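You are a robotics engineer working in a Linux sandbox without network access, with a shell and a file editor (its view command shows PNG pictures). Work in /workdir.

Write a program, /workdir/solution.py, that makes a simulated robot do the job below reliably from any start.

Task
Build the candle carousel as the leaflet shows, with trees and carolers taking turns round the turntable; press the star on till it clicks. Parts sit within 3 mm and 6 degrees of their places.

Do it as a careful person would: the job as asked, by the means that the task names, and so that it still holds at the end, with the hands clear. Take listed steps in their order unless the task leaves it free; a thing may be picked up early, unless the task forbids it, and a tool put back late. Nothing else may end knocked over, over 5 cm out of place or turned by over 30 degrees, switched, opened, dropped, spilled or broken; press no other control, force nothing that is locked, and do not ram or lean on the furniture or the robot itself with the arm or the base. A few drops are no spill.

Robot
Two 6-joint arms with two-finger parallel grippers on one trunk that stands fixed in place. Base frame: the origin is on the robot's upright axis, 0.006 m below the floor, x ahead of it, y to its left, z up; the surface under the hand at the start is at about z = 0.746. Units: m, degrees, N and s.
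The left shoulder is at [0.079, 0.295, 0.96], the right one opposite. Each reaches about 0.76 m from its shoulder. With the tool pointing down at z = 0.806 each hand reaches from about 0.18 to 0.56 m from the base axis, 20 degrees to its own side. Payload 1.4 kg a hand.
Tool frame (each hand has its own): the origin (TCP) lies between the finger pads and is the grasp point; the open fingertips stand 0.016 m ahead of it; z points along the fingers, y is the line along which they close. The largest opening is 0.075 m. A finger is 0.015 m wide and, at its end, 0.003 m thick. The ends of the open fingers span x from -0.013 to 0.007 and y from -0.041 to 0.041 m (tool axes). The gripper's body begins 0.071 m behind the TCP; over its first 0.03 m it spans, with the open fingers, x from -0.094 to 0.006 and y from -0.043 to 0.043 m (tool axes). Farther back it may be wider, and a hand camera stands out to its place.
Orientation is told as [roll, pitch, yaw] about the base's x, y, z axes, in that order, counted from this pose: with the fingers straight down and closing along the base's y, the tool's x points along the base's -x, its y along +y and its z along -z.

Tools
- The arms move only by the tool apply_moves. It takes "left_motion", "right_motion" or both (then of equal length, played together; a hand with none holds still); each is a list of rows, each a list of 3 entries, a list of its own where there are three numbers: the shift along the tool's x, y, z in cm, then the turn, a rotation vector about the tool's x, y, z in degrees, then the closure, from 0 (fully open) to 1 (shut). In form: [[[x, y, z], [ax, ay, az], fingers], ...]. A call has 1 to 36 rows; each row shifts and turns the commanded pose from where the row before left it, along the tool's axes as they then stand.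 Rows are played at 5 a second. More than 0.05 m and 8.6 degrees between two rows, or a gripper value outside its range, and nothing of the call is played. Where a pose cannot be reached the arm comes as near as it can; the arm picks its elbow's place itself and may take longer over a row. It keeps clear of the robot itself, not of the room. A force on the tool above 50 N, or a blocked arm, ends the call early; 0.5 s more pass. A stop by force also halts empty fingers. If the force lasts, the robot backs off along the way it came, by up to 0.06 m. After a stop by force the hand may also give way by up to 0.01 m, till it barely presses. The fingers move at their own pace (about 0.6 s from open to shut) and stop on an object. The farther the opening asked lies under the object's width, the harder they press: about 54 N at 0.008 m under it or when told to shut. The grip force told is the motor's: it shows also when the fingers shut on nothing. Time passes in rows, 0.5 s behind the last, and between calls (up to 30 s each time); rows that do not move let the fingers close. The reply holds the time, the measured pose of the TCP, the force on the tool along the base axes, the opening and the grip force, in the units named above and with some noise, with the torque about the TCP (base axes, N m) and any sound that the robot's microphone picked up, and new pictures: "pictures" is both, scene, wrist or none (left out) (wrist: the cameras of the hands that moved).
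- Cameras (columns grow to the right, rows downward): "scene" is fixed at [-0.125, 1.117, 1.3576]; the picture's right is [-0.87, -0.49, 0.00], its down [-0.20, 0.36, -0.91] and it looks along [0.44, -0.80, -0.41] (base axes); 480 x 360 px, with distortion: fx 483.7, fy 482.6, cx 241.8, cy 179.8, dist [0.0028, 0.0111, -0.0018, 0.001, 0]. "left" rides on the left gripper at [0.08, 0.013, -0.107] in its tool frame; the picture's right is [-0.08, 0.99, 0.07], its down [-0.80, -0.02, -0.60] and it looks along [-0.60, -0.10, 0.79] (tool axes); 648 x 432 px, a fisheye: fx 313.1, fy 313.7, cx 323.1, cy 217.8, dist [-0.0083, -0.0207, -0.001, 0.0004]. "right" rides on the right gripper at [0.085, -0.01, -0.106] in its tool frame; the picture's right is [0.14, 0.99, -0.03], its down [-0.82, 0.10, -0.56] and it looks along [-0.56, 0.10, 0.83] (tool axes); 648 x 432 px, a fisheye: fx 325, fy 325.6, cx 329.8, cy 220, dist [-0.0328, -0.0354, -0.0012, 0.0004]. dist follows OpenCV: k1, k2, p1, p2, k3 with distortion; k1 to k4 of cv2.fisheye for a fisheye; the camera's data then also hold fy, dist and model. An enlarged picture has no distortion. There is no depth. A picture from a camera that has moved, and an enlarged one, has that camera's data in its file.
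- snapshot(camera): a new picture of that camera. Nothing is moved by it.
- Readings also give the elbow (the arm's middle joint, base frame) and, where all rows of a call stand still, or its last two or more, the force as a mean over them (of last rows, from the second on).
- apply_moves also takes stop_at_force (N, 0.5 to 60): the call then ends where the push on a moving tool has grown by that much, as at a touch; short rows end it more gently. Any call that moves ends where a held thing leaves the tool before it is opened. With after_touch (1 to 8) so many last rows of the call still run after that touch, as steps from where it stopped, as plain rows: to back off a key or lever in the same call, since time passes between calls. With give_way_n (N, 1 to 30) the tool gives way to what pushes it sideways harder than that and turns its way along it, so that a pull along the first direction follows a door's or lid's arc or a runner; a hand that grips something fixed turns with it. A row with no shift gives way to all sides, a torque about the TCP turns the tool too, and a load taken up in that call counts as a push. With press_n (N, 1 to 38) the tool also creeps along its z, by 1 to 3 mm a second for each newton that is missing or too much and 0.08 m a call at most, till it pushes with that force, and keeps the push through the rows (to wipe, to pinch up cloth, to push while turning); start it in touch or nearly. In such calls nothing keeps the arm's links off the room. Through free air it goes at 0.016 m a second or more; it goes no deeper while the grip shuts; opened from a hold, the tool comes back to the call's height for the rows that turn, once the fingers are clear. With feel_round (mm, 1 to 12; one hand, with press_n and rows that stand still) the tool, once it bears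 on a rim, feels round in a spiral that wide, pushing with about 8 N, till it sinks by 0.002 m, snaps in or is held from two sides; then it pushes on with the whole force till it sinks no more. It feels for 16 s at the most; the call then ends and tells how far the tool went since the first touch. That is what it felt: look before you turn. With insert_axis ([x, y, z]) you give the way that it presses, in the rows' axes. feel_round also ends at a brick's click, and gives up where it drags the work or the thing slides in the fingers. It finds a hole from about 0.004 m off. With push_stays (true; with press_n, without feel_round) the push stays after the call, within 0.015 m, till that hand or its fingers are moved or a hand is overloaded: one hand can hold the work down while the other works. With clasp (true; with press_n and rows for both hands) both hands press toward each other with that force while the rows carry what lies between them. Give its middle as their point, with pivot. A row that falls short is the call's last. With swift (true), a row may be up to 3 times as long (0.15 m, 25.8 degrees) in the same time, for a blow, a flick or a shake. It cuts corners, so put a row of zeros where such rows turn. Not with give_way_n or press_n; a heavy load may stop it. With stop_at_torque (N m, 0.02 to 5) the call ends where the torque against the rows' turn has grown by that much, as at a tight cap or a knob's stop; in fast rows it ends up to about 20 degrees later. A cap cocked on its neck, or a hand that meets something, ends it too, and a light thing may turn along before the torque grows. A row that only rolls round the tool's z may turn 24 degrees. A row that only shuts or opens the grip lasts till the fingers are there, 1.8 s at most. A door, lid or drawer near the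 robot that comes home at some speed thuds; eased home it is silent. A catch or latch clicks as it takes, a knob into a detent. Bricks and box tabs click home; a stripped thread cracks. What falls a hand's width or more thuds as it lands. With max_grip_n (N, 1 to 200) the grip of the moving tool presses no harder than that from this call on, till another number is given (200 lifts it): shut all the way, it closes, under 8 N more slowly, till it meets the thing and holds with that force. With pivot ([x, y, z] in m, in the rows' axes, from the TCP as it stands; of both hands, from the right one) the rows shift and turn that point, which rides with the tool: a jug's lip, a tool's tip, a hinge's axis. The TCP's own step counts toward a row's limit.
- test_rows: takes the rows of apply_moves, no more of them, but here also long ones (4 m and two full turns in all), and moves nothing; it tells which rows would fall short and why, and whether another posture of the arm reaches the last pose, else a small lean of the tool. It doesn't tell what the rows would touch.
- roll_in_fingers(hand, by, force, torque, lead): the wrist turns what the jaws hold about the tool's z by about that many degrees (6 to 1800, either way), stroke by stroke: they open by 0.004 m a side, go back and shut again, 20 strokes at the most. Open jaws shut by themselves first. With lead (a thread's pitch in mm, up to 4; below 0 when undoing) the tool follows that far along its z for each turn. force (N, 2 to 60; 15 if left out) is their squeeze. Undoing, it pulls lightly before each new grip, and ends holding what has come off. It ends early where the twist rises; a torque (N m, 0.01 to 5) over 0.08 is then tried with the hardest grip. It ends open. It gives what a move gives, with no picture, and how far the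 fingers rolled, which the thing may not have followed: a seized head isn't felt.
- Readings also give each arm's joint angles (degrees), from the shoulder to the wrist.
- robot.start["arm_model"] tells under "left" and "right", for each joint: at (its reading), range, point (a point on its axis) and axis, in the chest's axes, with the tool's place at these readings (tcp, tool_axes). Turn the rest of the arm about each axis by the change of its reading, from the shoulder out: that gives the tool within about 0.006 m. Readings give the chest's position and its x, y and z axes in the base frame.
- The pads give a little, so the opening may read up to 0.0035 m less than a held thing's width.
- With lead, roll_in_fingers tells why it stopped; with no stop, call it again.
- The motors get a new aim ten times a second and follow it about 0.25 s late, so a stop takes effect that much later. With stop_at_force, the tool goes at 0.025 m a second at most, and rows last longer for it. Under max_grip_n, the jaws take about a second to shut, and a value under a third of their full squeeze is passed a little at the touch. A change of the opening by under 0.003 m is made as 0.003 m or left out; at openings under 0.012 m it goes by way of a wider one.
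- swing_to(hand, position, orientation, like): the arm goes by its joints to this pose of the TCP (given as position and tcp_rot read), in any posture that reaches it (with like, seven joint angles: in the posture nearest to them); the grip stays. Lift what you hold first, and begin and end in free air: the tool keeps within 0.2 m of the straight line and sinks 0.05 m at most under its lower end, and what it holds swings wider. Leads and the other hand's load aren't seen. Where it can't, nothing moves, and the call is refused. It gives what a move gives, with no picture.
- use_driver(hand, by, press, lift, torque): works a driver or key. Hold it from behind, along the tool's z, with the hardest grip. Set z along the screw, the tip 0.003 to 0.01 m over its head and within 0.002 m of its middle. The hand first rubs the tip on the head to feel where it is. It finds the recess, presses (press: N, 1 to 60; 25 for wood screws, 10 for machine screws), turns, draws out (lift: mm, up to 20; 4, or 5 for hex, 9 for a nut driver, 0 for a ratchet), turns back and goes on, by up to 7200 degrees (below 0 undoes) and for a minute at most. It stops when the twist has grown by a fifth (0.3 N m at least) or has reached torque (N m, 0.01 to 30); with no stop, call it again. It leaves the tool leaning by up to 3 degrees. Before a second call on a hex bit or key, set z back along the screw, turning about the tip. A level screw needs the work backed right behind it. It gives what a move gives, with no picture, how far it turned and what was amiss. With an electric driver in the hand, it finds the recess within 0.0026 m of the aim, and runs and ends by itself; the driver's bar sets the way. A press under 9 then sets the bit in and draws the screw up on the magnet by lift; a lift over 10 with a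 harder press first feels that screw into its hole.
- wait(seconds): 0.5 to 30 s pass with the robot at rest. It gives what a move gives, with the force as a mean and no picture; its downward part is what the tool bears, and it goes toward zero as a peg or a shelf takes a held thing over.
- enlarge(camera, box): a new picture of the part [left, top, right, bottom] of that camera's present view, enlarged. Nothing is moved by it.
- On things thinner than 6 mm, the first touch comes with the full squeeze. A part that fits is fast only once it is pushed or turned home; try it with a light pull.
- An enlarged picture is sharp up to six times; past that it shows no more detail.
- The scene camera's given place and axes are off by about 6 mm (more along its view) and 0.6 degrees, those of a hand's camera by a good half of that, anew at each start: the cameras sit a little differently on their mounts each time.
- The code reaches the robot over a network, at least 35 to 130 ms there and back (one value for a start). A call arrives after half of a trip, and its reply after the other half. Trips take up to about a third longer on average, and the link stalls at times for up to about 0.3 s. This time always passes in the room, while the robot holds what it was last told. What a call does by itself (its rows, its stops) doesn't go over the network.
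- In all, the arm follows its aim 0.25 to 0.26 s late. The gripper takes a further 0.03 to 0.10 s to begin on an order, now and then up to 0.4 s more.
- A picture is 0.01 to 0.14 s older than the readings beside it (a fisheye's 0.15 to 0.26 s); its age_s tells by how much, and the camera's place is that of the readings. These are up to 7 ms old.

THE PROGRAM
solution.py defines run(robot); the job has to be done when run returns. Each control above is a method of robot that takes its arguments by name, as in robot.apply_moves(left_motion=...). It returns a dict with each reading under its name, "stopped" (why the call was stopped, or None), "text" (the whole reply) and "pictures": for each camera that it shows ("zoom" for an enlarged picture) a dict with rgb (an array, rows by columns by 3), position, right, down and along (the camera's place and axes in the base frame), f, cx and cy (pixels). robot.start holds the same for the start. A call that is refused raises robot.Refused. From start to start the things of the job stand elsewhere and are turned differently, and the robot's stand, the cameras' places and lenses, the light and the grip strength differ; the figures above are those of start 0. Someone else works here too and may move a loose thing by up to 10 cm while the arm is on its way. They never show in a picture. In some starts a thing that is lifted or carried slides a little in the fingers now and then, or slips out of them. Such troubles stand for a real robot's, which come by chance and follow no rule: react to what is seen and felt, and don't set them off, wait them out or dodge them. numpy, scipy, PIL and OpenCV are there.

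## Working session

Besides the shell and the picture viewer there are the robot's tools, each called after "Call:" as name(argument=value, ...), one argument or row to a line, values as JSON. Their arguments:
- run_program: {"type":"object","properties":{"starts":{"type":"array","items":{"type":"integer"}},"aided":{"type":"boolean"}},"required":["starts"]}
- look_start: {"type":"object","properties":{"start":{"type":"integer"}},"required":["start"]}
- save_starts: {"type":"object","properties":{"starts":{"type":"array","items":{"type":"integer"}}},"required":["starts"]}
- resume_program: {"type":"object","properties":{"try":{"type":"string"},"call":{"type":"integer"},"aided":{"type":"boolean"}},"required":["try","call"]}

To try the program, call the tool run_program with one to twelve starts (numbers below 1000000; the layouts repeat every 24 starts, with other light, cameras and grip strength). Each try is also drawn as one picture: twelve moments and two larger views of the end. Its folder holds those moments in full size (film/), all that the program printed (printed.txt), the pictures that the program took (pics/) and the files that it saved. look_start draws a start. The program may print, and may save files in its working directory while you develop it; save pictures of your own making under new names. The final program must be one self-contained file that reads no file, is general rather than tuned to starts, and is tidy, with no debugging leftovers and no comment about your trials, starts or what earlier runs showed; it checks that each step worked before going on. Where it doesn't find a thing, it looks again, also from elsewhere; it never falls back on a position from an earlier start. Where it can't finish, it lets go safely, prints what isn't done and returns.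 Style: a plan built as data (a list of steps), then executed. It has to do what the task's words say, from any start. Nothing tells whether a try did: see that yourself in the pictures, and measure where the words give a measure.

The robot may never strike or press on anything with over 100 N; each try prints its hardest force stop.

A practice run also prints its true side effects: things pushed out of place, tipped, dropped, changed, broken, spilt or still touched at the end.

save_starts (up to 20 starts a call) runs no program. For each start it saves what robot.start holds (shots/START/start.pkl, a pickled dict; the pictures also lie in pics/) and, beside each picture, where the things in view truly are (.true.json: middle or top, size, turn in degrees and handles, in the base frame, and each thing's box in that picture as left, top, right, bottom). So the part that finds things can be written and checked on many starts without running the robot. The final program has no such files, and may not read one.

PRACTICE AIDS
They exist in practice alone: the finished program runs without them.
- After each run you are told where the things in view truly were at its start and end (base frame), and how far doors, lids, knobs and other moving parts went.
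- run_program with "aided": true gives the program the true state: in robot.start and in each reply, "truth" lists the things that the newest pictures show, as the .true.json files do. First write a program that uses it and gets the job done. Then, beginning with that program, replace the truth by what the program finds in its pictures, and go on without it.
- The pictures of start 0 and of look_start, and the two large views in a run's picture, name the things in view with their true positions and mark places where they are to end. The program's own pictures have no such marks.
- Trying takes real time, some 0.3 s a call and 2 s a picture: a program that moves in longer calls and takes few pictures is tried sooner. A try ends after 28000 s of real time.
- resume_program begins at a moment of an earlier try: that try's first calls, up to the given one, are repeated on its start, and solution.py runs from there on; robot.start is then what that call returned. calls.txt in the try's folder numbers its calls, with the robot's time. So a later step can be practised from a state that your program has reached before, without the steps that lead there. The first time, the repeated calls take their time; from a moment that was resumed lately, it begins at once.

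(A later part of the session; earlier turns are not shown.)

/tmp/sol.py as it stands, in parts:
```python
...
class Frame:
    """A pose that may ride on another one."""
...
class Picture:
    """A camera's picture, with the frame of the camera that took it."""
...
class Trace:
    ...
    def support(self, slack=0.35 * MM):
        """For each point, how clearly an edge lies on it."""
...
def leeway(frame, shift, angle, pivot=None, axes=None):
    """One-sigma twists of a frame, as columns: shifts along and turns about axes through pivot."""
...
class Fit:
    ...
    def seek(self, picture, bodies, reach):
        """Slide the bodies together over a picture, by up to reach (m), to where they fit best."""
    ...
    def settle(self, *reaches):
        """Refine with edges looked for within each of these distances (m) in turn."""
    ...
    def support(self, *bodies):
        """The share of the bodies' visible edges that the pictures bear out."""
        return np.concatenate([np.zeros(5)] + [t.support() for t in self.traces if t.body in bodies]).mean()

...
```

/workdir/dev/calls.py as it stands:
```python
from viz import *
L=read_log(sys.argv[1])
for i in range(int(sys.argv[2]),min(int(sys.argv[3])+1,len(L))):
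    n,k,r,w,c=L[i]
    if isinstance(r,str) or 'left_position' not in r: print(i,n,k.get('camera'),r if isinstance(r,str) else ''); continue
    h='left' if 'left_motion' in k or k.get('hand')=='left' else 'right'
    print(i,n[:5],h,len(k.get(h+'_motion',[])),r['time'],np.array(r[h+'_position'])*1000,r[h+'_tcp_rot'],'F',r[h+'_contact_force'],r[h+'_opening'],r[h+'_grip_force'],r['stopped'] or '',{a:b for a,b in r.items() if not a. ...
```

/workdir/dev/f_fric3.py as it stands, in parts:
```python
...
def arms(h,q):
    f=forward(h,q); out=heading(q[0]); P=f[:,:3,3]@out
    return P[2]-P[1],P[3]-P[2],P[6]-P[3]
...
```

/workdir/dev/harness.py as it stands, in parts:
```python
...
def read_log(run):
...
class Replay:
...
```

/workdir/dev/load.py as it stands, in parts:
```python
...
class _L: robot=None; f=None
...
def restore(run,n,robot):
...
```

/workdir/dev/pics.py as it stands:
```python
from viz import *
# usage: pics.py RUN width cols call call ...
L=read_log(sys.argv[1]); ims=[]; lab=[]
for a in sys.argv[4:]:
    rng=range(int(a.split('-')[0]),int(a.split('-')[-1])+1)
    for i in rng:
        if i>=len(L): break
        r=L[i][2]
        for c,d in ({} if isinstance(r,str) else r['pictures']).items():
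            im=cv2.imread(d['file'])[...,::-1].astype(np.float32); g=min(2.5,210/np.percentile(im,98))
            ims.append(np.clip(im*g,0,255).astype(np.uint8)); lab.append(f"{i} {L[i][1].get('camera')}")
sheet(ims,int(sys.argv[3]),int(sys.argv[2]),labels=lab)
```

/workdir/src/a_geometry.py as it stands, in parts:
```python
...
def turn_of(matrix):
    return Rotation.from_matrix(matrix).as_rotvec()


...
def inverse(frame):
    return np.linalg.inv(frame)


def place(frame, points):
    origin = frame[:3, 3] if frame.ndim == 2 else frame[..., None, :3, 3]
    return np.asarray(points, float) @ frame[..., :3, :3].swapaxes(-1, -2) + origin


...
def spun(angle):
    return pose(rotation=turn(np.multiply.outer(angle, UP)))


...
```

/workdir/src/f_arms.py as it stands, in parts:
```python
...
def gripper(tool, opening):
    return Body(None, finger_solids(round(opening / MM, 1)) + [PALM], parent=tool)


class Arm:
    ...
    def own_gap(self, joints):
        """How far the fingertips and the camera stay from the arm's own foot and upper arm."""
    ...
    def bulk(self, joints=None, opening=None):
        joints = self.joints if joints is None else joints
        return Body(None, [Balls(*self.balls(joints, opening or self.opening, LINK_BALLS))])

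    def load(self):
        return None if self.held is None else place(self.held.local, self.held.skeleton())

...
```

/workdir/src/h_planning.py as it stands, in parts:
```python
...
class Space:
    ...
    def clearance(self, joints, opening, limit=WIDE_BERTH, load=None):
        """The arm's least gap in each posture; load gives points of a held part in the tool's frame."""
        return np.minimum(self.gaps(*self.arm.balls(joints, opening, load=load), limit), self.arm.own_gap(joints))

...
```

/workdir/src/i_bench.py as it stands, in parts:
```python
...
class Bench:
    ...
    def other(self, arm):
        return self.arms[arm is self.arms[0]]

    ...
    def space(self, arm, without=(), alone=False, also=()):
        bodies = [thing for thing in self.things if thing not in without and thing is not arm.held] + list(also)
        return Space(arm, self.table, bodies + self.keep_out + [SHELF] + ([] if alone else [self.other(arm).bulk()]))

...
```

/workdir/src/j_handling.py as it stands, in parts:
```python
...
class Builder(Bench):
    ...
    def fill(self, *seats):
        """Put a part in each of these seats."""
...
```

Call:
run_program(
  starts=[2,3,4,5,18,20],
)

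```text
start 2: the program ran to its end; ended at 422 s after 298 calls; force stops 0; side effects: wc crown is still touched; picture: runs/020_start2/film.png
truly, at the start (base frame, m): carousel base middle [0.48, 0.016, 0.762], turned -73.0 degrees; carousel turntable middle [0.403, -0.316, 0.774], turned 157.0 degrees; green fir tree middle [0.364, 0.381, 0.773], turned -19.0 degrees; red caroler middle [0.358, 0.212, 0.776], turned 89.0 degrees; green fir tree middle [0.231, 0.156, 0.773], turned -95.0 degrees; red caroler middle [0.325, 0.297, 0.776], turned 120.0 degrees; carousel pillar middle [0.428, 0.345, 0.812], turned -127.0 degrees; carousel candle middle [0.396, 0.327, 0.785], turned 148.0 degrees; carousel pillar middle [0.443, 0.266, 0.812], turned 19.0 degrees; carousel candle middle [0.406, 0.274, 0.785], turned -164.0 degrees; carousel pillar middle [0.47, 0.232, 0.812], turned 46.0 degrees; carousel candle middle [0.416, 0.221, 0.785], turned 100.0 degrees; carousel pillar middle [0.48, 0.179, 0.812], turned -79.0 degrees; carousel candle middle [0.426, 0.169, 0.785], turned -79.0 degrees; carousel cross middle [0.41, -0.192, 0.764], turned 84.0 degrees; carousel spindle middle [0.285, 0.297, 0.825], turned 173.0 degrees
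truly, at the end (base frame, m): carousel base middle [0.369, 0.005, 0.762], turned -73.0 degrees; carousel turntable middle [0.369, 0.005, 0.785], turned -163.0 degrees; green fir tree middle [0.341, -0.004, 0.807], turned 120.0 degrees; red caroler middle [0.378, -0.024, 0.805], turned 32.0 degrees; green fir tree middle [0.397, 0.013, 0.807], turned -138.0 degrees; red caroler middle [0.361, 0.033, 0.805], turned 152.0 degrees; carousel pillar middle [0.425, -0.025, 0.823], turned -170.0 degrees; carousel candle middle [0.396, 0.327, 0.785], turned 148.0 degrees; carousel pillar middle [0.399, 0.06, 0.823], turned 35.0 degrees; carousel candle middle [0.406, 0.274, 0.785], turned -164.0 degrees; carousel pillar middle [0.315, 0.034, 0.824], turned 18.0 degrees; carousel candle middle [0.416, 0.221, 0.785], turned 100.0 degrees; carousel pillar middle [0.34, -0.051, 0.823], turned -153.0 degrees; carousel candle middle [0.426, 0.169, 0.785], turned -79.0 degrees; carousel cross middle [0.365, 0.001, 0.913], turned 115.0 degrees; carousel spindle middle [0.286, 0.298, 0.825], turned 173.0 degrees
Could not lay the cross on the pillars: the cross is not seen in the fingers.

start 3: the program ran to its end; ended at 758 s after 486 calls; force stops 0; side effects: none; picture: runs/020_start3/film.png
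truly, at the start (base frame, m): carousel base middle [0.416, -0.018, 0.76], turned -86.0 degrees; carousel turntable middle [0.386, -0.453, 0.765], turned 104.0 degrees; green fir tree middle [0.292, 0.344, 0.772], turned 115.0 degrees; red caroler middle [0.275, 0.195, 0.775], turned 100.0 degrees; green fir tree middle [0.201, 0.197, 0.772], turned -152.0 degrees; red caroler middle [0.292, 0.248, 0.775], turned 130.0 degrees; carousel pillar middle [0.402, 0.292, 0.812], turned 18.0 degrees; carousel candle middle [0.369, 0.299, 0.784], turned -173.0 degrees; carousel pillar middle [0.409, 0.243, 0.812], turned 54.0 degrees; carousel candle middle [0.372, 0.243, 0.784], turned -98.0 degrees; carousel pillar middle [0.432, 0.19, 0.812], turned -5.0 degrees; carousel candle middle [0.374, 0.187, 0.784], turned -177.0 degrees; carousel pillar middle [0.435, 0.135, 0.812], turned -87.0 degrees; carousel candle middle [0.377, 0.131, 0.784], turned -87.0 degrees; carousel cross middle [0.224, -0.246, 0.762], turned -169.0 degrees; carousel spindle middle [0.259, 0.284, 0.826], turned 160.0 degrees
truly, at the end (base frame, m): carousel base middle [0.388, -0.035, 0.76], turned -86.0 degrees; carousel turntable middle [0.388, -0.036, 0.784], turned -174.0 degrees; green fir tree middle [0.419, -0.032, 0.807], turned 30.0 degrees; red caroler middle [0.392, -0.067, 0.805], turned 92.0 degrees; green fir tree middle [0.357, -0.039, 0.807], turned 80.0 degrees; red caroler middle [0.384, -0.005, 0.805], turned -165.0 degrees; carousel pillar middle [0.338, 0.008, 0.824], turned -7.0 degrees; carousel candle middle [0.368, 0.299, 0.784], turned -173.0 degrees; carousel pillar middle [0.431, 0.014, 0.824], turned 75.0 degrees; carousel candle middle [0.371, 0.243, 0.784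], turned -98.0 degrees; carousel pillar middle [0.345, -0.085, 0.824], turned -30.0 degrees; carousel candle middle [0.374, 0.187, 0.784], turned -177.0 degrees; carousel pillar middle [0.438, -0.078, 0.824], turned -126.0 degrees; carousel candle middle [0.377, 0.131, 0.784], turned -87.0 degrees; carousel cross middle [0.224, -0.246, 0.762], turned -169.0 degrees; carousel spindle middle [0.259, 0.284, 0.826], turned 160.0 degrees
Could not lay the cross on the pillars: the fingers missed the cross.
Could not lay the cross on the pillars: the fingers missed the cross.
Could not lay the cross on the pillars: the fingers missed the cross.
Could not lay the cross on the pillars: the fingers missed the cross.
Could not lay the cross on the pillars: the fingers missed the cross.
Not done: lay the cross on the pillars; lower the spindle through the cross; stand the candles in the cups; put the fan on the spindle; put the star on the fan; press the star on till it clicks; look the carousel over; take the hands clear.

start 4: the program ran to its end; ended at 458 s after 252 calls; force stops 0; side effects: none; picture: runs/020_start4/film.png
truly, at the start (base frame, m): carousel base middle [0.577, -0.105, 0.746], turned -100.0 degrees; carousel turntable middle [0.315, -0.491, 0.751], turned 148.0 degrees; green fir tree middle [0.519, 0.27, 0.757], turned 45.0 degrees; red caroler middle [0.424, 0.181, 0.76], turned 35.0 degrees; green fir tree middle [0.352, 0.079, 0.741], turned 74.0 degrees; red caroler middle [0.44, 0.289, 0.755], turned 53.0 degrees; carousel pillar middle [0.613, 0.213, 0.797], turned 14.0 degrees; carousel candle middle [0.536, 0.204, 0.769], turned -127.0 degrees; carousel pillar middle [0.584, 0.175, 0.797], turned 53.0 degrees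; carousel candle middle [0.552, 0.165, 0.769], turned 41.0 degrees; carousel pillar middle [0.602, 0.105, 0.797], turned -34.0 degrees; carousel candle middle [0.546, 0.111, 0.769], turned 78.0 degrees; carousel pillar middle [0.597, 0.052, 0.797], turned -96.0 degrees; carousel candle middle [0.541, 0.057, 0.769], turned -96.0 degrees; carousel cross middle [0.448, -0.3, 0.748], turned -109.0 degrees; carousel spindle middle [0.447, 0.203, 0.81], turned 123.0 degrees
truly, at the end (base frame, m): carousel base middle [0.417, -0.07, 0.746], turned -100.0 degrees; carousel turntable middle [0.417, -0.071, 0.769], turned -99.0 degrees; green fir tree middle [0.413, -0.101, 0.791], turned -130.0 degrees; red caroler middle [0.424, 0.181, 0.76], turned 35.0 degrees; green fir tree middle [0.352, 0.079, 0.741], turned 74.0 degrees; red caroler middle [0.447, -0.076, 0.789], turned 30.0 degrees; carousel pillar middle [0.613, 0.213, 0.797], turned 14.0 degrees; carousel candle middle [0.536, 0.204, 0.769], turned -127.0 degrees; carousel pillar middle [0.584, 0.175, 0.797], turned 53.0 degrees; carousel candle middle [0.552, 0.165, 0.769], turned 41.0 degrees; carousel pillar middle [0.602, 0.105, 0.797], turned -34.0 degrees; carousel candle middle [0.546, 0.111, 0.769], turned 78.0 degrees; carousel pillar middle [0.597, 0.052, 0.797], turned -96.0 degrees; carousel candle middle [0.541, 0.057, 0.769], turned -96.0 degrees; carousel cross middle [0.448, -0.3, 0.748], turned -109.0 degrees; carousel spindle middle [0.447, 0.203, 0.81], turned 123.0 degrees
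Could not put carolers and trees on the pegs in turns: there is no room to grip the tree.
Could not put carolers and trees on the pegs in turns: there is no room to grip the tree.
Could not put carolers and trees on the pegs in turns: there is no room to grip the tree.
Could not put carolers and trees on the pegs in turns: there is no room to grip the tree.
Could not put carolers and trees on the pegs in turns: there is no room to grip the tree.
Not done: put carolers and trees on the pegs in turns; stand the pillars in the sockets; lay the cross on the pillars; lower the spindle through the cross; stand the candles in the cups; put the fan on the spindle; put the star on the fan; press the star on till it clicks; look the carousel over; take the hands clear.

start 5: the program ran to its end; ended at 927 s after 654 calls; force stops 0; side effects: none; picture: runs/020_start5/film.png
truly, at the start (base frame, m): carousel base middle [0.467, 0.023, 0.753], turned -93.0 degrees; carousel turntable middle [0.371, -0.345, 0.764], turned 128.0 degrees; green fir tree middle [0.309, 0.378, 0.764], turned -124.0 degrees; red caroler middle [0.292, 0.271, 0.767], turned 111.0 degrees; green fir tree middle [0.243, 0.214, 0.764], turned -149.0 degrees; red caroler middle [0.358, 0.227, 0.767], turned 133.0 degrees; carousel pillar middle [0.466, 0.347, 0.803], turned -101.0 degrees; carousel candle middle [0.41, 0.344, 0.776], turned 127.0 degrees; carousel pillar middle [0.449, 0.295, 0.803], turned 147.0 degrees; carousel candle middle [0.387, 0.304, 0.776], turned -100.0 degrees; carousel pillar middle [0.472, 0.238, 0.803], turned -125.0 degrees; carousel candle middle [0.416, 0.235, 0.776], turned -106.0 degrees; carousel pillar middle [0.475, 0.184, 0.803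], turned -87.0 degrees; carousel candle middle [0.419, 0.181, 0.776], turned -87.0 degrees; carousel cross middle [0.366, -0.238, 0.755], turned 95.0 degrees; carousel spindle middle [0.303, 0.311, 0.816], turned 115.0 degrees
truly, at the end (base frame, m): carousel base middle [0.389, 0.032, 0.753], turned -93.0 degrees; carousel turntable middle [0.389, 0.032, 0.775], turned 177.0 degrees; green fir tree middle [0.36, 0.033, 0.798], turned -129.0 degrees; red caroler middle [0.391, 0.062, 0.796], turned -132.0 degrees; green fir tree middle [0.419, 0.03, 0.798], turned -122.0 degrees; red caroler middle [0.388, 0.002, 0.796], turned 40.0 degrees; carousel pillar middle [0.342, -0.01, 0.815], turned -135.0 degrees; carousel candle middle [0.394, 0.111, 0.787], turned 107.0 degrees; carousel pillar middle [0.347, 0.08, 0.815], turned 98.0 degrees; carousel candle middle [0.468, 0.028, 0.787], turned -149.0 degrees; carousel pillar middle [0.431, -0.015, 0.815], turned -162.0 degrees; carousel candle middle [0.309, 0.037, 0.787], turned -156.0 degrees; carousel pillar middle [0.437, 0.075, 0.815], turned -107.0 degrees; carousel candle middle [0.385, -0.047, 0.787], turned -62.0 degrees; carousel cross middle [0.39, 0.032, 0.874], turned 86.0 degrees; carousel spindle middle [0.389, 0.032, 0.846], turned 52.0 degrees
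Could not press the star on till it clicks: the star did not click.
Could not press the star on till it clicks: the star did not click.
Could not press the star on till it clicks: the star did not click.
Could not press the star on till it clicks: the star did not click.
Could not press the star on till it clicks: the star did not click.
Not done: press the star on till it clicks; look the carousel over; take the hands clear.

start 18: the program ran to its end; ended at 753 s after 335 calls; force stops 0; side effects: none; picture: runs/020_start18/film.png
truly, at the start (base frame, m): carousel base middle [0.543, -0.058, 0.764], turned -100.0 degrees; carousel turntable middle [0.311, -0.44, 0.775], turned -25.0 degrees; green fir tree middle [0.514, 0.347, 0.776], turned 22.0 degrees; red caroler middle [0.386, 0.354, 0.759], turned -94.0 degrees; green fir tree middle [0.368, 0.178, 0.776], turned -48.0 degrees; red caroler middle [0.57, 0.338, 0.773], turned -168.0 degrees; carousel pillar middle [0.596, 0.287, 0.819], turned 15.0 degrees; carousel candle middle [0.562, 0.288, 0.789], turned -164.0 degrees; carousel pillar middle [0.612, 0.219, 0.819], turned -39.0 degrees; carousel candle middle [0.552, 0.229, 0.789], turned -67.0 degrees; carousel pillar middle [0.602, 0.16, 0.819], turned -102.0 degrees; carousel candle middle [0.541, 0.171, 0.789], turned -78.0 degrees; carousel pillar middle [0.592, 0.102, 0.819], turned -100.0 degrees; carousel candle middle [0.531, 0.112, 0.789], turned -100.0 degrees; carousel cross middle [0.336, -0.266, 0.766], turned -12.0 degrees; carousel spindle middle [0.422, 0.292, 0.834], turned 104.0 degrees
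truly, at the end (base frame, m): carousel base middle [0.382, -0.031, 0.764], turned -103.0 degrees; carousel turntable middle [0.383, -0.031, 0.789], turned 75.0 degrees; green fir tree middle [0.514, 0.347, 0.776], turned 22.0 degrees; red caroler middle [0.391, 0.0, 0.811], turned -10.0 degrees; green fir tree middle [0.415, -0.039, 0.814], turned -79.0 degrees; red caroler middle [0.374, -0.063, 0.811], turned 161.0 degrees; carousel pillar middle [0.652, 0.297, 0.773], turned -157.0 degrees; carousel candle middle [0.562, 0.288, 0.789], turned -164.0 degrees; carousel pillar middle [0.612, 0.219, 0.819], turned -39.0 degrees; carousel candle middle [0.552, 0.229, 0.789], turned -67.0 degrees; carousel pillar middle [0.602, 0.16, 0.819], turned -102.0 degrees; carousel candle middle [0.541, 0.171, 0.789], turned -78.0 degrees; carousel pillar middle [0.592, 0.102, 0.819], turned -100.0 degrees; carousel candle middle [0.531, 0.112, 0.789], turned -100.0 degrees; carousel cross middle [0.336, -0.266, 0.766], turned -12.0 degrees; carousel spindle middle [0.422, 0.292, 0.834], turned 104.0 degrees
Could not put carolers and trees on the pegs in turns: the pillar has been moved.
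Could not find the parts: the pillar was not found.
Could not find the parts: the pillar was not found.
Could not find the parts: the pillar was not found.
Could not find the parts: the pillar was not found.
Not done: find the parts; set out the base; set the turntable in the bearing; put carolers and trees on the pegs in turns; stand the pillars in the sockets; lay the cross on the pillars; lower the spindle through the cross; stand the candles in the cups; put the fan on the spindle; put the star on the fan; press the star on till it clicks; look the carousel over; take the hands clear.

start 20: the program ran to its end; ended at 863 s after 583 calls; force stops 0; side effects: none; picture: runs/020_start20/film.png
truly, at the start (base frame, m): carousel base middle [0.402, 0.081, 0.759], turned -89.0 degrees; carousel turntable middle [0.275, -0.292, 0.772], turned -81.0 degrees; green fir tree middle [0.333, 0.517, 0.754], turned -3.0 degrees; red caroler middle [0.225, 0.503, 0.754], turned 0.0 degrees; green fir tree middle [0.164, 0.478, 0.771], turned 151.0 degrees; red caroler middle [0.285, 0.326, 0.775], turned 169.0 degrees; carousel pillar middle [0.418, 0.427, 0.816], turned -152.0 degrees; carousel candle middle [0.355, 0.426, 0.785], turned 132.0 degrees; carousel pillar middle [0.419, 0.366, 0.816], turned -137.0 degrees; carousel candle middle [0.356, 0.365, 0.785], turned 121.0 degrees; carousel pillar middle [0.42, 0.306, 0.816], turned 15.0 degrees; carousel candle middle [0.357, 0.305, 0.785], turned 160.0 degrees; carousel pillar middle [0.421, 0.245, 0.816], turned -89.0 degrees; carousel candle middle [0.358, 0.244, 0.785], turned -89.0 degrees; carousel cross middle [0.227, -0.162, 0.762], turned 101.0 degrees; carousel spindle middle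 [0.234, 0.393, 0.831], turned -63.0 degrees
truly, at the end (base frame, m): carousel base middle [0.402, 0.081, 0.759], turned -89.0 degrees; carousel turntable middle [0.402, 0.081, 0.785], turned -86.0 degrees; green fir tree middle [0.401, 0.114, 0.81], turned -99.0 degrees; red caroler middle [0.369, 0.078, 0.808], turned -65.0 degrees; green fir tree middle [0.404, 0.048, 0.81], turned -86.0 degrees; red caroler middle [0.435, 0.083, 0.808], turned 114.0 degrees; carousel pillar middle [0.351, 0.13, 0.828], turned 163.0 degrees; carousel candle middle [0.491, 0.082, 0.798], turned 162.0 degrees; carousel pillar middle [0.353, 0.029, 0.828], turned 163.0 degrees; carousel candle middle [0.313, 0.079, 0.798], turned 46.0 degrees; carousel pillar middle [0.453, 0.031, 0.828], turned -15.0 degrees; carousel candle middle [0.401, 0.17, 0.798], turned -35.0 degrees; carousel pillar middle [0.451, 0.132, 0.828], turned -104.0 degrees; carousel candle middle [0.404, -0.008, 0.798], turned -74.0 degrees; carousel cross middle [0.402, 0.08, 0.894], turned -179.0 degrees; carousel spindle middle [0.402, 0.08, 0.863], turned -153.0 degrees
Could not put the star on the fan: no hand can take the star to its place.
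Could not put the star on the fan: no hand can take the star to its place.
Could not put the star on the fan: no hand can take the star to its place.
Could not put the star on the fan: no hand can take the star to its place.
Could not put the star on the fan: no hand can take the star to its place.
Not done: put the star on the fan; press the star on till it clicks; look the carousel over; take the hands clear.
```

```bash
cd /workdir; pkill -f 'sleep 30'; sed -n 201,211p /tmp/mon.txt; cat > dev/s.sh <<'X'
#!/bin/sh
# s.sh run from to : notes in a range ; s.sh run : headlines
if [ -z "$2" ]; then grep -v '^[0-9]* t[0-9]*  ' /workdir/runs/$1*/notes.txt | grep -v ' look \| SEATED \| MOVE ' | cut -c1-200; else awk -v a=$2 -v b=$3 '($1+0>=a && $1+0<=b) || !($1+0>0)' /workdir/runs/$1/notes.txt | cut -c1-${4:-170}; fi
X
chmod +x dev/s.sh; dev/s.sh 020_start2 265 300 | tail -45
```

```text
06:32:40
  RSS %CPU CMD
Mem:            3983        1784        1909          13         519        2199
06:33:10
265 t382  approach [0.5 0.1 -0.1 0.1 -0.0 -0.2] [0.5 0.1 -0.1 0.1 -0.0 -0.2] room 35.45
266 t384  approach [0.1 0.8 -0.1 -0.0 -0.0 -0.1] [0.1 0.8 -0.1 -0.0 -0.0 -0.1] room 35.45
267 t385  approach [-0.1 0.1 0.0 -0.0 -0.1 -0.0] [-0.1 0.1 0.0 -0.0 -0.1 -0.0] room 35.45
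268 t387  closed 14.60 of 15.73
271 t390   build 1 0.78 ([0.0 0.0 0.0 0.0 0.0 0.0] [-0.2 -1.4 -0.4 0.2 -0.3 0.2])
274 t395   build 2 0.78 ([1.1 -1.3 1.1 -0.3 0.0 0.1] [-0.3 -0.0 -0.2 0.0 -0.1 -0.1])
274 t395   load (0.61) [1.0 0.1 0.4 0.0 0.7 -0.0]
275 t397  bring [-0.2 0.1 0.4 -0.1 -0.1 -0.0] [-0.2 0.1 0.4 -0.1 -0.1 -0.0] [0.2 -0.3 0.2]
277 t397   build 2 0.77 ([-0.4 -0.1 -0.1 0.3 -0.1 -0.1] [0.3 0.1 0.1 -0.0 0.1 0.0])
277 t397   load (0.61) [-0.7 0.0 0.1 0.0 -0.6 0.0]
277 t397  lined up [-0.4 0.4 0.3 0.1 0.5 0.1]
280 t400   build 2 0.77 ([-0.2 -0.1 -0.2 0.2 -0.1 0.1] [-0.1 -0.3 -0.1 0.1 -0.0 0.0])
280 t400   load (0.68) [0.0 0.1 -0.0 -0.1 0.0 0.0]
280 t400  home 0.00 [-0.3 0.1 0.0 -0.2 0.2 -0.1]
284 t404   build 2 0.78 ([-0.7 0.3 -0.1 -0.2 0.1 -0.3] [-0.0 -0.2 0.1 0.0 0.0 0.0])
284 t404 SEATED pillar [0.2 -0.1 0.1 0.2 0.9 -0.0] 0.74 at [-48.0 47.9 18.3]
284 t404 MOVE cross [0.0 0.0 132.8] right 1.26 tilt 24.00
286 t407   near ()
287 t407 look cross tool [0.8 -0.6 -1.6 0.3 -0.3 0.2] part [-0.8 -0.1 1.2 0.2 -0.3 0.0] 0.87
288 t409  approach [0.6 -0.4 1.0 -0.2 -0.0 -0.1] [0.6 -0.4 1.0 -0.2 -0.0 -0.1] room 40.00
289 t410  approach [0.2 -0.6 0.2 -0.2 0.1 -0.1] [0.2 -0.6 0.2 -0.2 0.1 -0.1] room 40.00
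290 t412  approach [0.5 -0.4 -0.4 -0.2 -0.0 -0.1] [0.5 -0.4 -0.4 -0.2 -0.0 -0.1] room 40.00
291 t413  closed 24.40 of 26.06
295 t418   build 1 0.80 ([-1.8 0.0 -1.6 -0.5 -0.3 -0.0] [0.0 0.0 0.0 0.0 0.0 0.0])
298 t422   build 2 0.77 ([-0.0 0.1 -0.2 -0.0 -0.0 -0.0] [-1.2 -1.1 -1.1 -0.0 -0.0 -0.0])
298 t422   load (0.19 0.07 0.10 0.18 0.09 0.17 0.05 0.14) [2.9 -0.2 -1.1 -5.2 1.0 -14.2]
298 t422 TROUBLE lay the cross on the pillars : the cross is not seen in the fingers
298 t422 CRASH teps)>1 else steps,m)
  File "/workdir/frozen/rj2Ij6/k_plan.py", line 39, in carry_out
    step.action(builder, *step.seats)
    ~~~~~~~~~~~^^^^^^^^^^^^^^^^^^^^^^
  File "/workdir/frozen/rj2Ij6/j_handling.py", line 373, in empty_hands
    self.set_down(arm)
    ~~~~~~~~~~~~~^^^^^
  File "/workdir/frozen/rj2Ij6/j_handling.py", line 420, in set_down
    goals = self.resting(part, spots[:, None], (spun(yaws) @ pitched(leans) @ facing)[:, :3, :3])
  File "/workdir/frozen/rj2Ij6/j_handling.py", line 403, in resting
    return pose(spot - lowest * UP - rotation @ part.own(part.middle) * part.scale * [1, 1, 0], rotation)
  File "/workdir/frozen/rj2Ij6/a_geometry.py", line 53, in pose
    result[..., :3, :3], result[..., :3, 3], result[..., 3, 3] = rotation, position, 1
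                         ~~~~~~^^^^^^^^^^^^
ValueError: could not broadcast input array from shape (20,72,3) into shape (72,3)

298 t422 END
```

```bash
cd /workdir/dev; sed -n 36,80p harness.py; python pics.py 020_start2 520 3 286-298; python calls.py 020_start2 288 298 | cut -c1-150
```

```text
        r=dict(r); r['pictures']={c:dict(d,rgb=cv2.imread(d['file'])[...,::-1].copy()) for c,d in r['pictures'].items()}; return r
    def __getattr__(s,name):
        def f(**k):
            if s.n>=s.until: raise End()
            s.n+=1; n,kk,r,*_=s.log[s.n]
            if n!=name: print('DIVERGED at',s.n,n,name); raise End()
            if isinstance(r,str): raise s.Refused(r)
            if 'left_position' in r: s.last=r; s.t=r['time']
            return s._load(r)
        return f
288 apply right 4 408.8 [ 388.5 -201.9  818.8] [-0.3, -22.9, 26.2] F [-0.4, -1.0, 0.0] 0.0489 0.0  
289 apply right 5 410.3 [ 402.4 -196.   788. ] [-0.3, -23.0, 26.2] F [-1.2, -0.6, 0.0] 0.0489 0.0  
290 apply right 4 411.7 [ 407.3 -193.5  775.9] [-0.3, -22.9, 26.2] F [-0.4, -0.7, 1.1] 0.0489 0.0  
291 apply right 3 413.1 [ 407.4 -193.6  775.9] [-0.3, -22.9, 26.1] F [0.0, 0.4, -0.4] 0.0244 55.8  
292 apply right 6 414.9 [ 406.  -194.2  817.1] [-0.4, -22.7, 26.1] F [0.0, 0.2, -0.5] 0.0242 55.8  
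293 apply left 5 416.6 [232.3 103.5 967.4] [-2.8, -39.4, -28.4] F [0.1, 0.0, -1.2] 0.0265 0.0  
294 apply left 3 418.2 [232.2 103.2 967.4] [-3.0, -39.4, -28.1] F [-1.1, -0.1, -0.1] 0.0749 0.1  
295 enlarge left 
296 apply right 14 422.0 [366.4  -2.6 925.9] [-0.7, -23.1, 48.7] F [-1.6, -1.4, -1.3] 0.0239 55.7  
297 enlarge right 
298 enlarge left 
```

View /tmp/m.png

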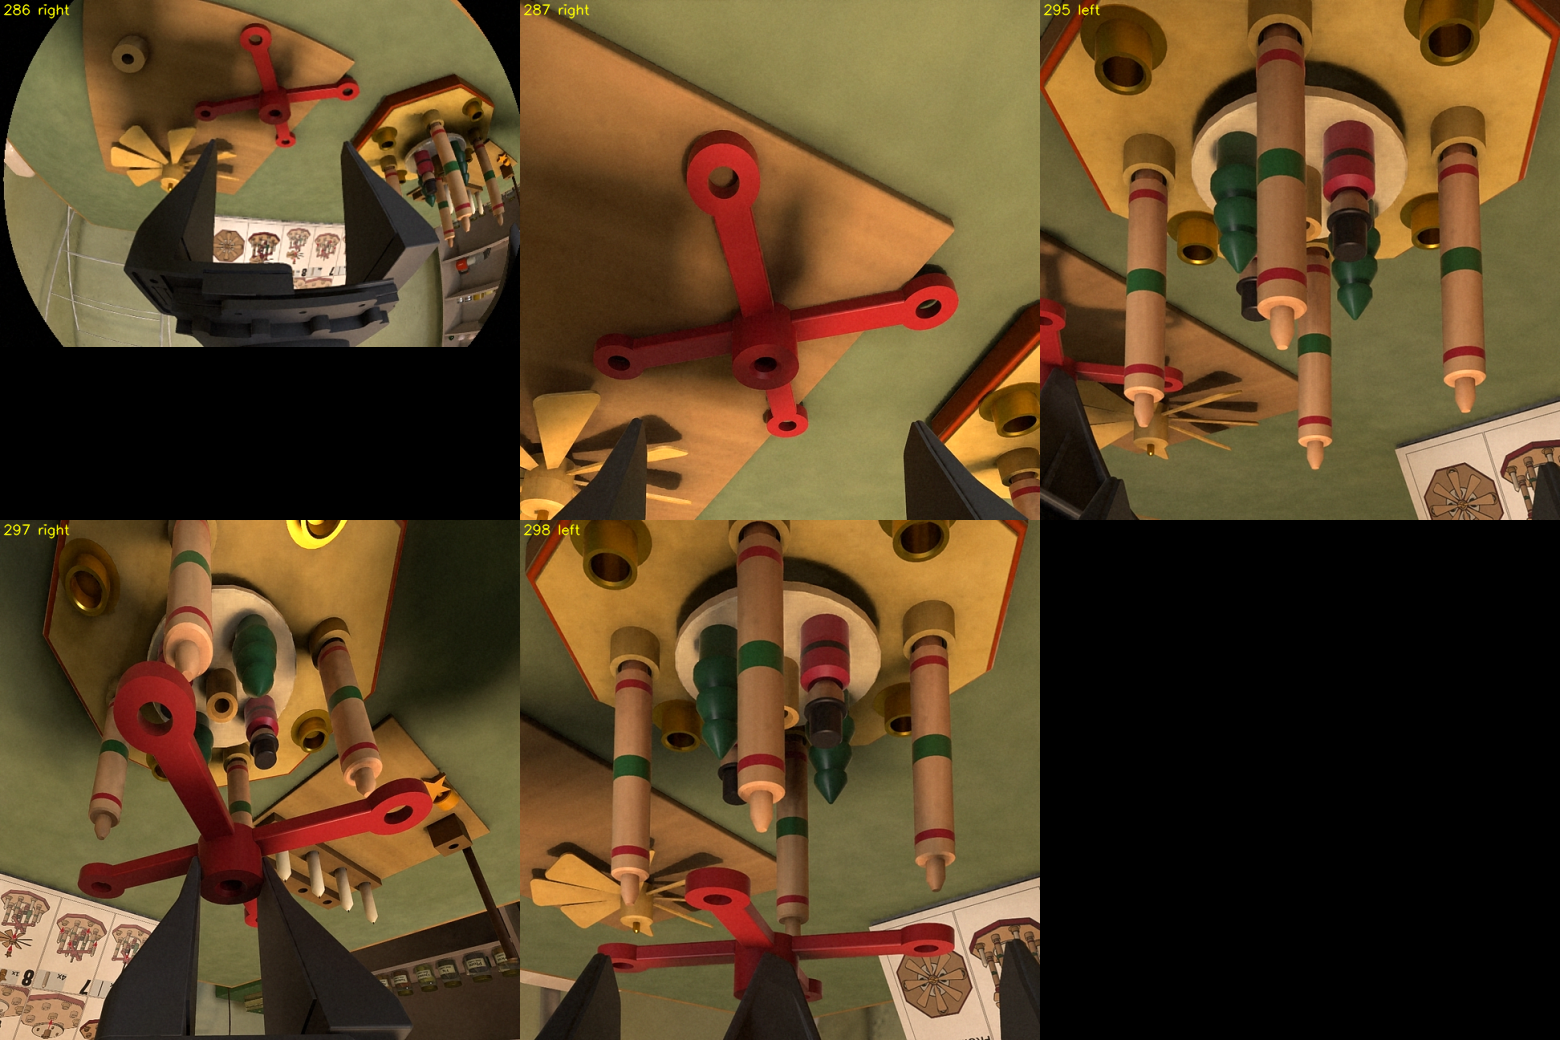

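```bash
cd /workdir/dev; cat > ck.py <<'X'
from viz import *
class R: pass
def at(run,n,calls):
    """state at checkpoint n, and the pictures of these calls as seen from the arms in that state"""
    B=restore(run,n,R()); L=read_log(run); P=[]
    for i in calls:
        _,k,rep,*_=L[i]; a=B.arms[k['camera']=='right']; d=list(rep['pictures'].values())[0]; d=dict(d,rgb=cv2.imread(d['file'])[...,::-1].copy())
        o=B.other(a); P.append(Picture(d,Frame(a.mount,a.tool),[gripper(a.tool,a.opening),SHELF,o.bulk(),gripper(o.tool,o.opening)]))
    return B,P
def replay(run,n,until=None):
    import load
    r=Replay.__new__(Replay); r.log=read_log(run); r.n=n; r.t=0; r.until=until or len(r.log)-1
    load._L.robot=r; return restore(run,n,r),r
X
cat > t1.py <<'X'
from ck import *
B,P=at('020_start2',298,[297,298]); arm=B.arms[1]; part=arm.held
res=[]
for s in (-12,-8,-4,4,8,12):
    part.local=arm.grasp@spun(s*DEG)
    fit=Fit(P,[part],{part:leeway(part,4*MM,4*DEG)},B.things)
    for p in P: fit.seek(p,[part],12*MM)
    fit.settle(8*MM,6*MM,4*MM,3*MM,2*MM,1.4*MM,MM,.7*MM)
    D=part.local@inverse(arm.grasp)
    print(s,round(fit.support(part),2),D[:3,3]/MM,turn_of(D[:3,:3])/DEG, 'in part',turn_of((inverse(arm.grasp)@part.local)[:3,:3])/DEG)
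X
python t1.py
```

```text
-12 0.21 [ 2.57  2.85 -2.72] [2.45 3.57 6.32] in part [-1.49  3.26 -6.77]
-8 0.29 [ 2.51  4.14 -1.63] [10.35  0.24 -0.41] in part [-8.45 -4.61 -3.84]
-4 0.15 [3.09 5.12 0.63] [3.23 0.14 6.21] in part [-0.43 -0.09 -6.99]
4 0.82 [ 3.02 -0.49 -1.48] [-2.88 -1.56 -7.43] in part [ 0.44 -1.55  7.96]
8 0.82 [ 3.02 -0.49 -1.48] [-2.88 -1.56 -7.43] in part [ 0.44 -1.55  7.96]
12 0.82 [ 3.02 -0.49 -1.48] [-2.88 -1.56 -7.43] in part [ 0.44 -1.55  7.96]
```

```bash
cd /workdir; for s in 2 3 4 5 18 20; do echo == $s; grep ' load ' runs/020_start$s/notes.txt | awk '{l=$0; sub(/.*\[/,"",l); sub(/\].*/,"",l); n=split(l,v," "); m=0; for(i=1;i<=n;i++){x=v[i]<0?-v[i]:v[i]; if(x>m)m=x}; if(m>3) print}' | cut -c1-120; done; dev/s.sh 020_start3 | head; grep -B6 -m1 'TROUBLE' runs/020_start3/notes.txt | cut -c1-150; grep 'closed' runs/020_start3/notes.txt
```

```text
== 2
298 t422   load (0.19 0.07 0.10 0.18 0.09 0.17 0.05 0.14) [2.9 -0.2 -1.1 -5.2 1.0 -14.2]
== 3
243 t387   load (0.52) [-2.6 -0.2 -2.6 0.5 -3.7 -0.1]
292 t444   load (0.47) [-2.4 -0.1 -2.4 0.3 -3.6 -0.1]
== 4
== 5
289 t430   load (0.54) [-2.9 -0.4 -2.8 0.8 -4.6 -0.2]
332 t484   load (0.91) [2.3 -0.0 -3.2 -0.0 0.6 0.0]
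448 t638   load (0.39 0.34 0.44 0.38 0.30 0.14 0.16 0.11) [1.1 -0.8 -6.3 0.6 -2.6 0.2]
490 t698   load (0.51) [0.2 1.3 -3.5 -2.6 -1.6 -0.7]
== 18
86 t216   load (0.62 0.66) [2.0 0.6 -0.8 -1.1 -10.6 -2.9]
== 20
224 t340   load (0.63) [-1.7 0.1 -3.4 -0.1 -0.0 0.0]
227 t341   load (0.58) [1.6 0.1 3.5 -0.1 0.0 0.1]
298 t428   load (0.24 0.25 0.61 0.18 0.11 0.18 0.07 0.11) [0.6 -0.3 -1.2 1.8 -0.0 5.7]
322 t461   load (0.90) [3.7 -0.8 -3.7 0.2 0.6 -0.1]
43 t79 stock 6 ((pillar 0.79) (pillar 0.65) (spindle 0.73)) 2
45 t105 stock 7 ((spindle 0.79) (pillar 0.57)) 1
47 t118 stock 8 ((pillar 0.48)) 1
49 t128 stock 9 ((pillar 0.57)) 1
51 t139 stock 10 ((pillar 0.52)) 1
53 t148 stock 11 ((pillar 0.59)) 0
53 t148 BASE [420.4 -11.5 740.2] [-28.5 -17.7 0.0]
71 t182 BASE at [1.7 -1.2 0.0 0.0 0.0 -0.0]
315 t472 TROUBLE lay the cross on the pillars : the fingers missed the cross
325 t486 INSPECT ((turntable 0.74 False) (caroler 0.67 False) (tree 0.54 False) (tree 0.64 False) (caroler 0.61 False) (pillar 0.73 False) (pillar 0.81 False) (pillar 0.77 False) (pillar 0.76 False))
299 t456   near ()
300 t456 look cross tool [-0.4 2.0 -1.7 0.2 1.4 0.7] part [0.6 1.5 1.6 0.4 -1.3 0.6] 0.84
304 t460  approach [0.2 -13.6 -15.8 0.8 -2.2 0.2] [2.0 -4.8 -6.3 0.3 -1.7 0.5] room 40.00
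308 t463  approach [3.4 -20.9 -28.4 0.2 -2.2 0.6] [3.8 -20.7 -27.7 0.2 -2.2 0.6] room 40.00
312 t468  approach [6.9 -26.8 -41.7 0.4 -3.2 0.9] [6.6 -26.8 -42.0 0.4 -3.2 0.9] room 40.00
313 t469  closed 14.90 of 27.17
315 t472 TROUBLE lay the cross on the pillars : the fingers missed the cross
61 t167  closed 24.30 of 24.94
78 t192  closed 17.00 of 18.44
101 t218  closed 19.20 of 20.48
129 t252  closed 22.10 of 23.10
155 t284  closed 22.10 of 23.10
178 t314  closed 19.20 of 20.48
202 t342  closed 15.40 of 16.40
227 t371  closed 15.40 of 16.40
255 t403  closed 15.40 of 16.40
278 t430  closed 15.10 of 16.40
313 t469  closed 14.90 of 27.17
354 t537  closed 14.90 of 27.17
398 t608  closed 14.90 of 27.17
443 t681  closed 14.90 of 27.17
481 t748  closed 14.90 of 27.17
```

```bash
cd /workdir/dev; python calls.py 020_start3 297 314 | cut -c1-150; cat > t2.py <<'X'
from ck import *
L=read_log('020_start3')
for i in (298,301,305,312): print(L[i][2]['text'][:160].replace('\n',' '),'...',L[i][2]['text'][-80:].replace('\n',' '), L[i][2]['right_joint angles'])
B,r=replay('020_start3',296,312)
try: B.fill(*PLAN[7].seats)
except End: pass
a=B.arms[1]; print(a.joints/DEG,a.own_gap(a.joints),B.space(a).clearance(a.joints,a.opening)); print(a.tool.position, place(a.tool.world,a.mount[:3,3]))
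X
ls ../runs/020_start3/ck_2*; python t2.py;  python pics.py 020_start3 520 3 299-300
```

```text
297 apply right 11 452.2 [ 306.9 -418.2 1007.3] [0.6, -19.7, 12.2] F [0.9, 0.7, 0.0] 0.0751 0.1  
298 apply left 15 455.8 [ 215.3 -205.   840.7] [3.3, -33.6, -96.3] F [0.3, 1.1, -0.5] 0.0748 0.1  
299 snapshot left 
300 enlarge left 
301 apply left 5 457.1 [ 215.8 -208.8  839.2] [4.0, -33.8, -96.9] F [-0.1, -0.6, 0.1] 0.05 0.1  
302 apply left 2 458.1 [ 214.5 -211.2  834.6] [4.3, -33.5, -97.2] F [-0.9, 0.9, 0.1] 0.05 0.0  
303 apply left 2 459.1 [ 214.6 -213.9  832.1] [4.3, -33.5, -97.2] F [0.4, -1.4, 1.0] 0.05 0.0  
304 apply left 2 460.0 [ 213.7 -217.8  829.9] [4.6, -33.2, -97.5] F [-0.2, 1.2, -0.2] 0.05 0.0  
305 apply left 6 461.2 [ 213.2 -219.9  822.3] [3.9, -33.2, -97.2] F [-0.9, 2.6, 0.0] 0.05 0.1  
306 apply left 2 461.9 [ 212.8 -220.   822.6] [4.0, -33.2, -97.2] F [0.2, 1.1, 0.1] 0.05 0.0  
307 apply left 2 462.7 [ 212.8 -220.1  821.5] [3.9, -33.2, -97.2] F [-0.6, 1.1, 0.5] 0.05 0.1  
308 apply left 2 463.4 [ 212.8 -220.1  821.6] [3.9, -33.2, -97.2] F [-0.5, 2.0, -0.3] 0.05 0.1  
309 apply left 7 464.8 [ 210.  -221.2  823.6] [2.8, -33.5, -96.9] F [-0.5, 3.0, 0.4] 0.05 0.1  
310 apply left 2 465.8 [ 210.3 -221.2  823.9] [2.8, -33.5, -96.9] F [-0.6, 1.9, -0.6] 0.05 0.0  
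311 apply left 2 466.7 [ 210.3 -221.2  823.9] [2.8, -33.5, -96.9] F [0.4, 0.9, -0.1] 0.05 0.1  
312 apply left 2 467.5 [ 210.3 -221.2  823.9] [2.8, -33.5, -96.9] F [-0.3, 0.6, 0.2] 0.05 0.0  
313 apply left 3 469.1 [ 210.  -201.5  850.5] [-0.7, -33.8, -95.8] F [-0.2, -0.3, -0.2] 0.0149 0.0  
314 apply left 3 470.5 [ 211.6 -187.1  870.8] [-3.7, -34.0, -94.5] F [0.9, -0.2, -0.4] 0.0378 0.0  
../runs/020_start3/ck_218.pkl
../runs/020_start3/ck_247.pkl
../runs/020_start3/ck_271.pkl
../runs/020_start3/ck_296.pkl
time: 455.8 left_position: [0.2153, -0.205, 0.8407] left_tcp_rot: [3.3, -33.6, -96.3] left_contact_force: [0.3, 1.1, -0.5] left_torque: [0.03, 0.03, 0.02] left_ ...  0.0001, 0.9599] chest axes: [[1.0, 0.0, 0.0], [0.0, 1.0, 0.0], [0.0, 0.0, 1.0]] [-27.8, -5.8, 0.0, 103.2, 67.6, 77.0, -38.4]
time: 457.1 left_position: [0.2158, -0.2088, 0.8392] left_tcp_rot: [4.0, -33.8, -96.9] left_contact_force: [-0.1, -0.6, 0.1] left_torque: [0.0, 0.03, 0.02] left ...  0.0001, 0.9599] chest axes: [[1.0, 0.0, 0.0], [0.0, 1.0, 0.0], [0.0, 0.0, 1.0]] [-27.8, -5.8, 0.0, 103.2, 67.6, 77.0, -38.4]
time: 461.2 left_position: [0.2132, -0.2199, 0.8223] left_tcp_rot: [3.9, -33.2, -97.2] left_contact_force: [-0.9, 2.6, 0.0] left_torque: [0.0, 0.02, 0.01] left_ ...  0.0001, 0.9599] chest axes: [[1.0, 0.0, 0.0], [0.0, 1.0, 0.0], [0.0, 0.0, 1.0]] [-27.8, -5.8, 0.0, 103.2, 67.6, 77.0, -38.4]
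time: 467.5 left_position: [0.2103, -0.2212, 0.8239] left_tcp_rot: [2.8, -33.5, -96.9] left_contact_force: [-0.3, 0.6, 0.2] left_torque: [-0.01, 0.02, 0.04] lef ...  0.0001, 0.9599] chest axes: [[1.0, 0.0, 0.0], [0.0, 1.0, 0.0], [0.0, 0.0, 1.0]] [-27.8, -5.8, 0.0, 103.2, 67.6, 77.0, -38.4]
296 t0 MOVE cross [0.0 0.0 132.8] left 1.37 tilt 32.00
299 t456   near ()
300 t456 look cross tool [-0.4 2.0 -1.7 0.2 1.4 0.7] part [0.6 1.5 1.6 0.4 -1.3 0.6] 0.84
304 t460  approach [0.2 -13.6 -15.8 0.8 -2.2 0.2] [2.0 -4.8 -6.3 0.3 -1.7 0.5] room 40.00
308 t463  approach [3.4 -20.9 -28.4 0.2 -2.2 0.6] [3.8 -20.7 -27.7 0.2 -2.2 0.6] room 40.00
312 t468  approach [6.9 -26.8 -41.7 0.4 -3.2 0.9] [6.6 -26.8 -42.0 0.4 -3.2 0.9] room 40.00
[-26.91  -5.45  13.02 -23.84  11.95  35.26] 0.1213632534235449 0.039999999999999994
[ 0.31 -0.42  1.01] [ 0.2  -0.44  1.08]
```

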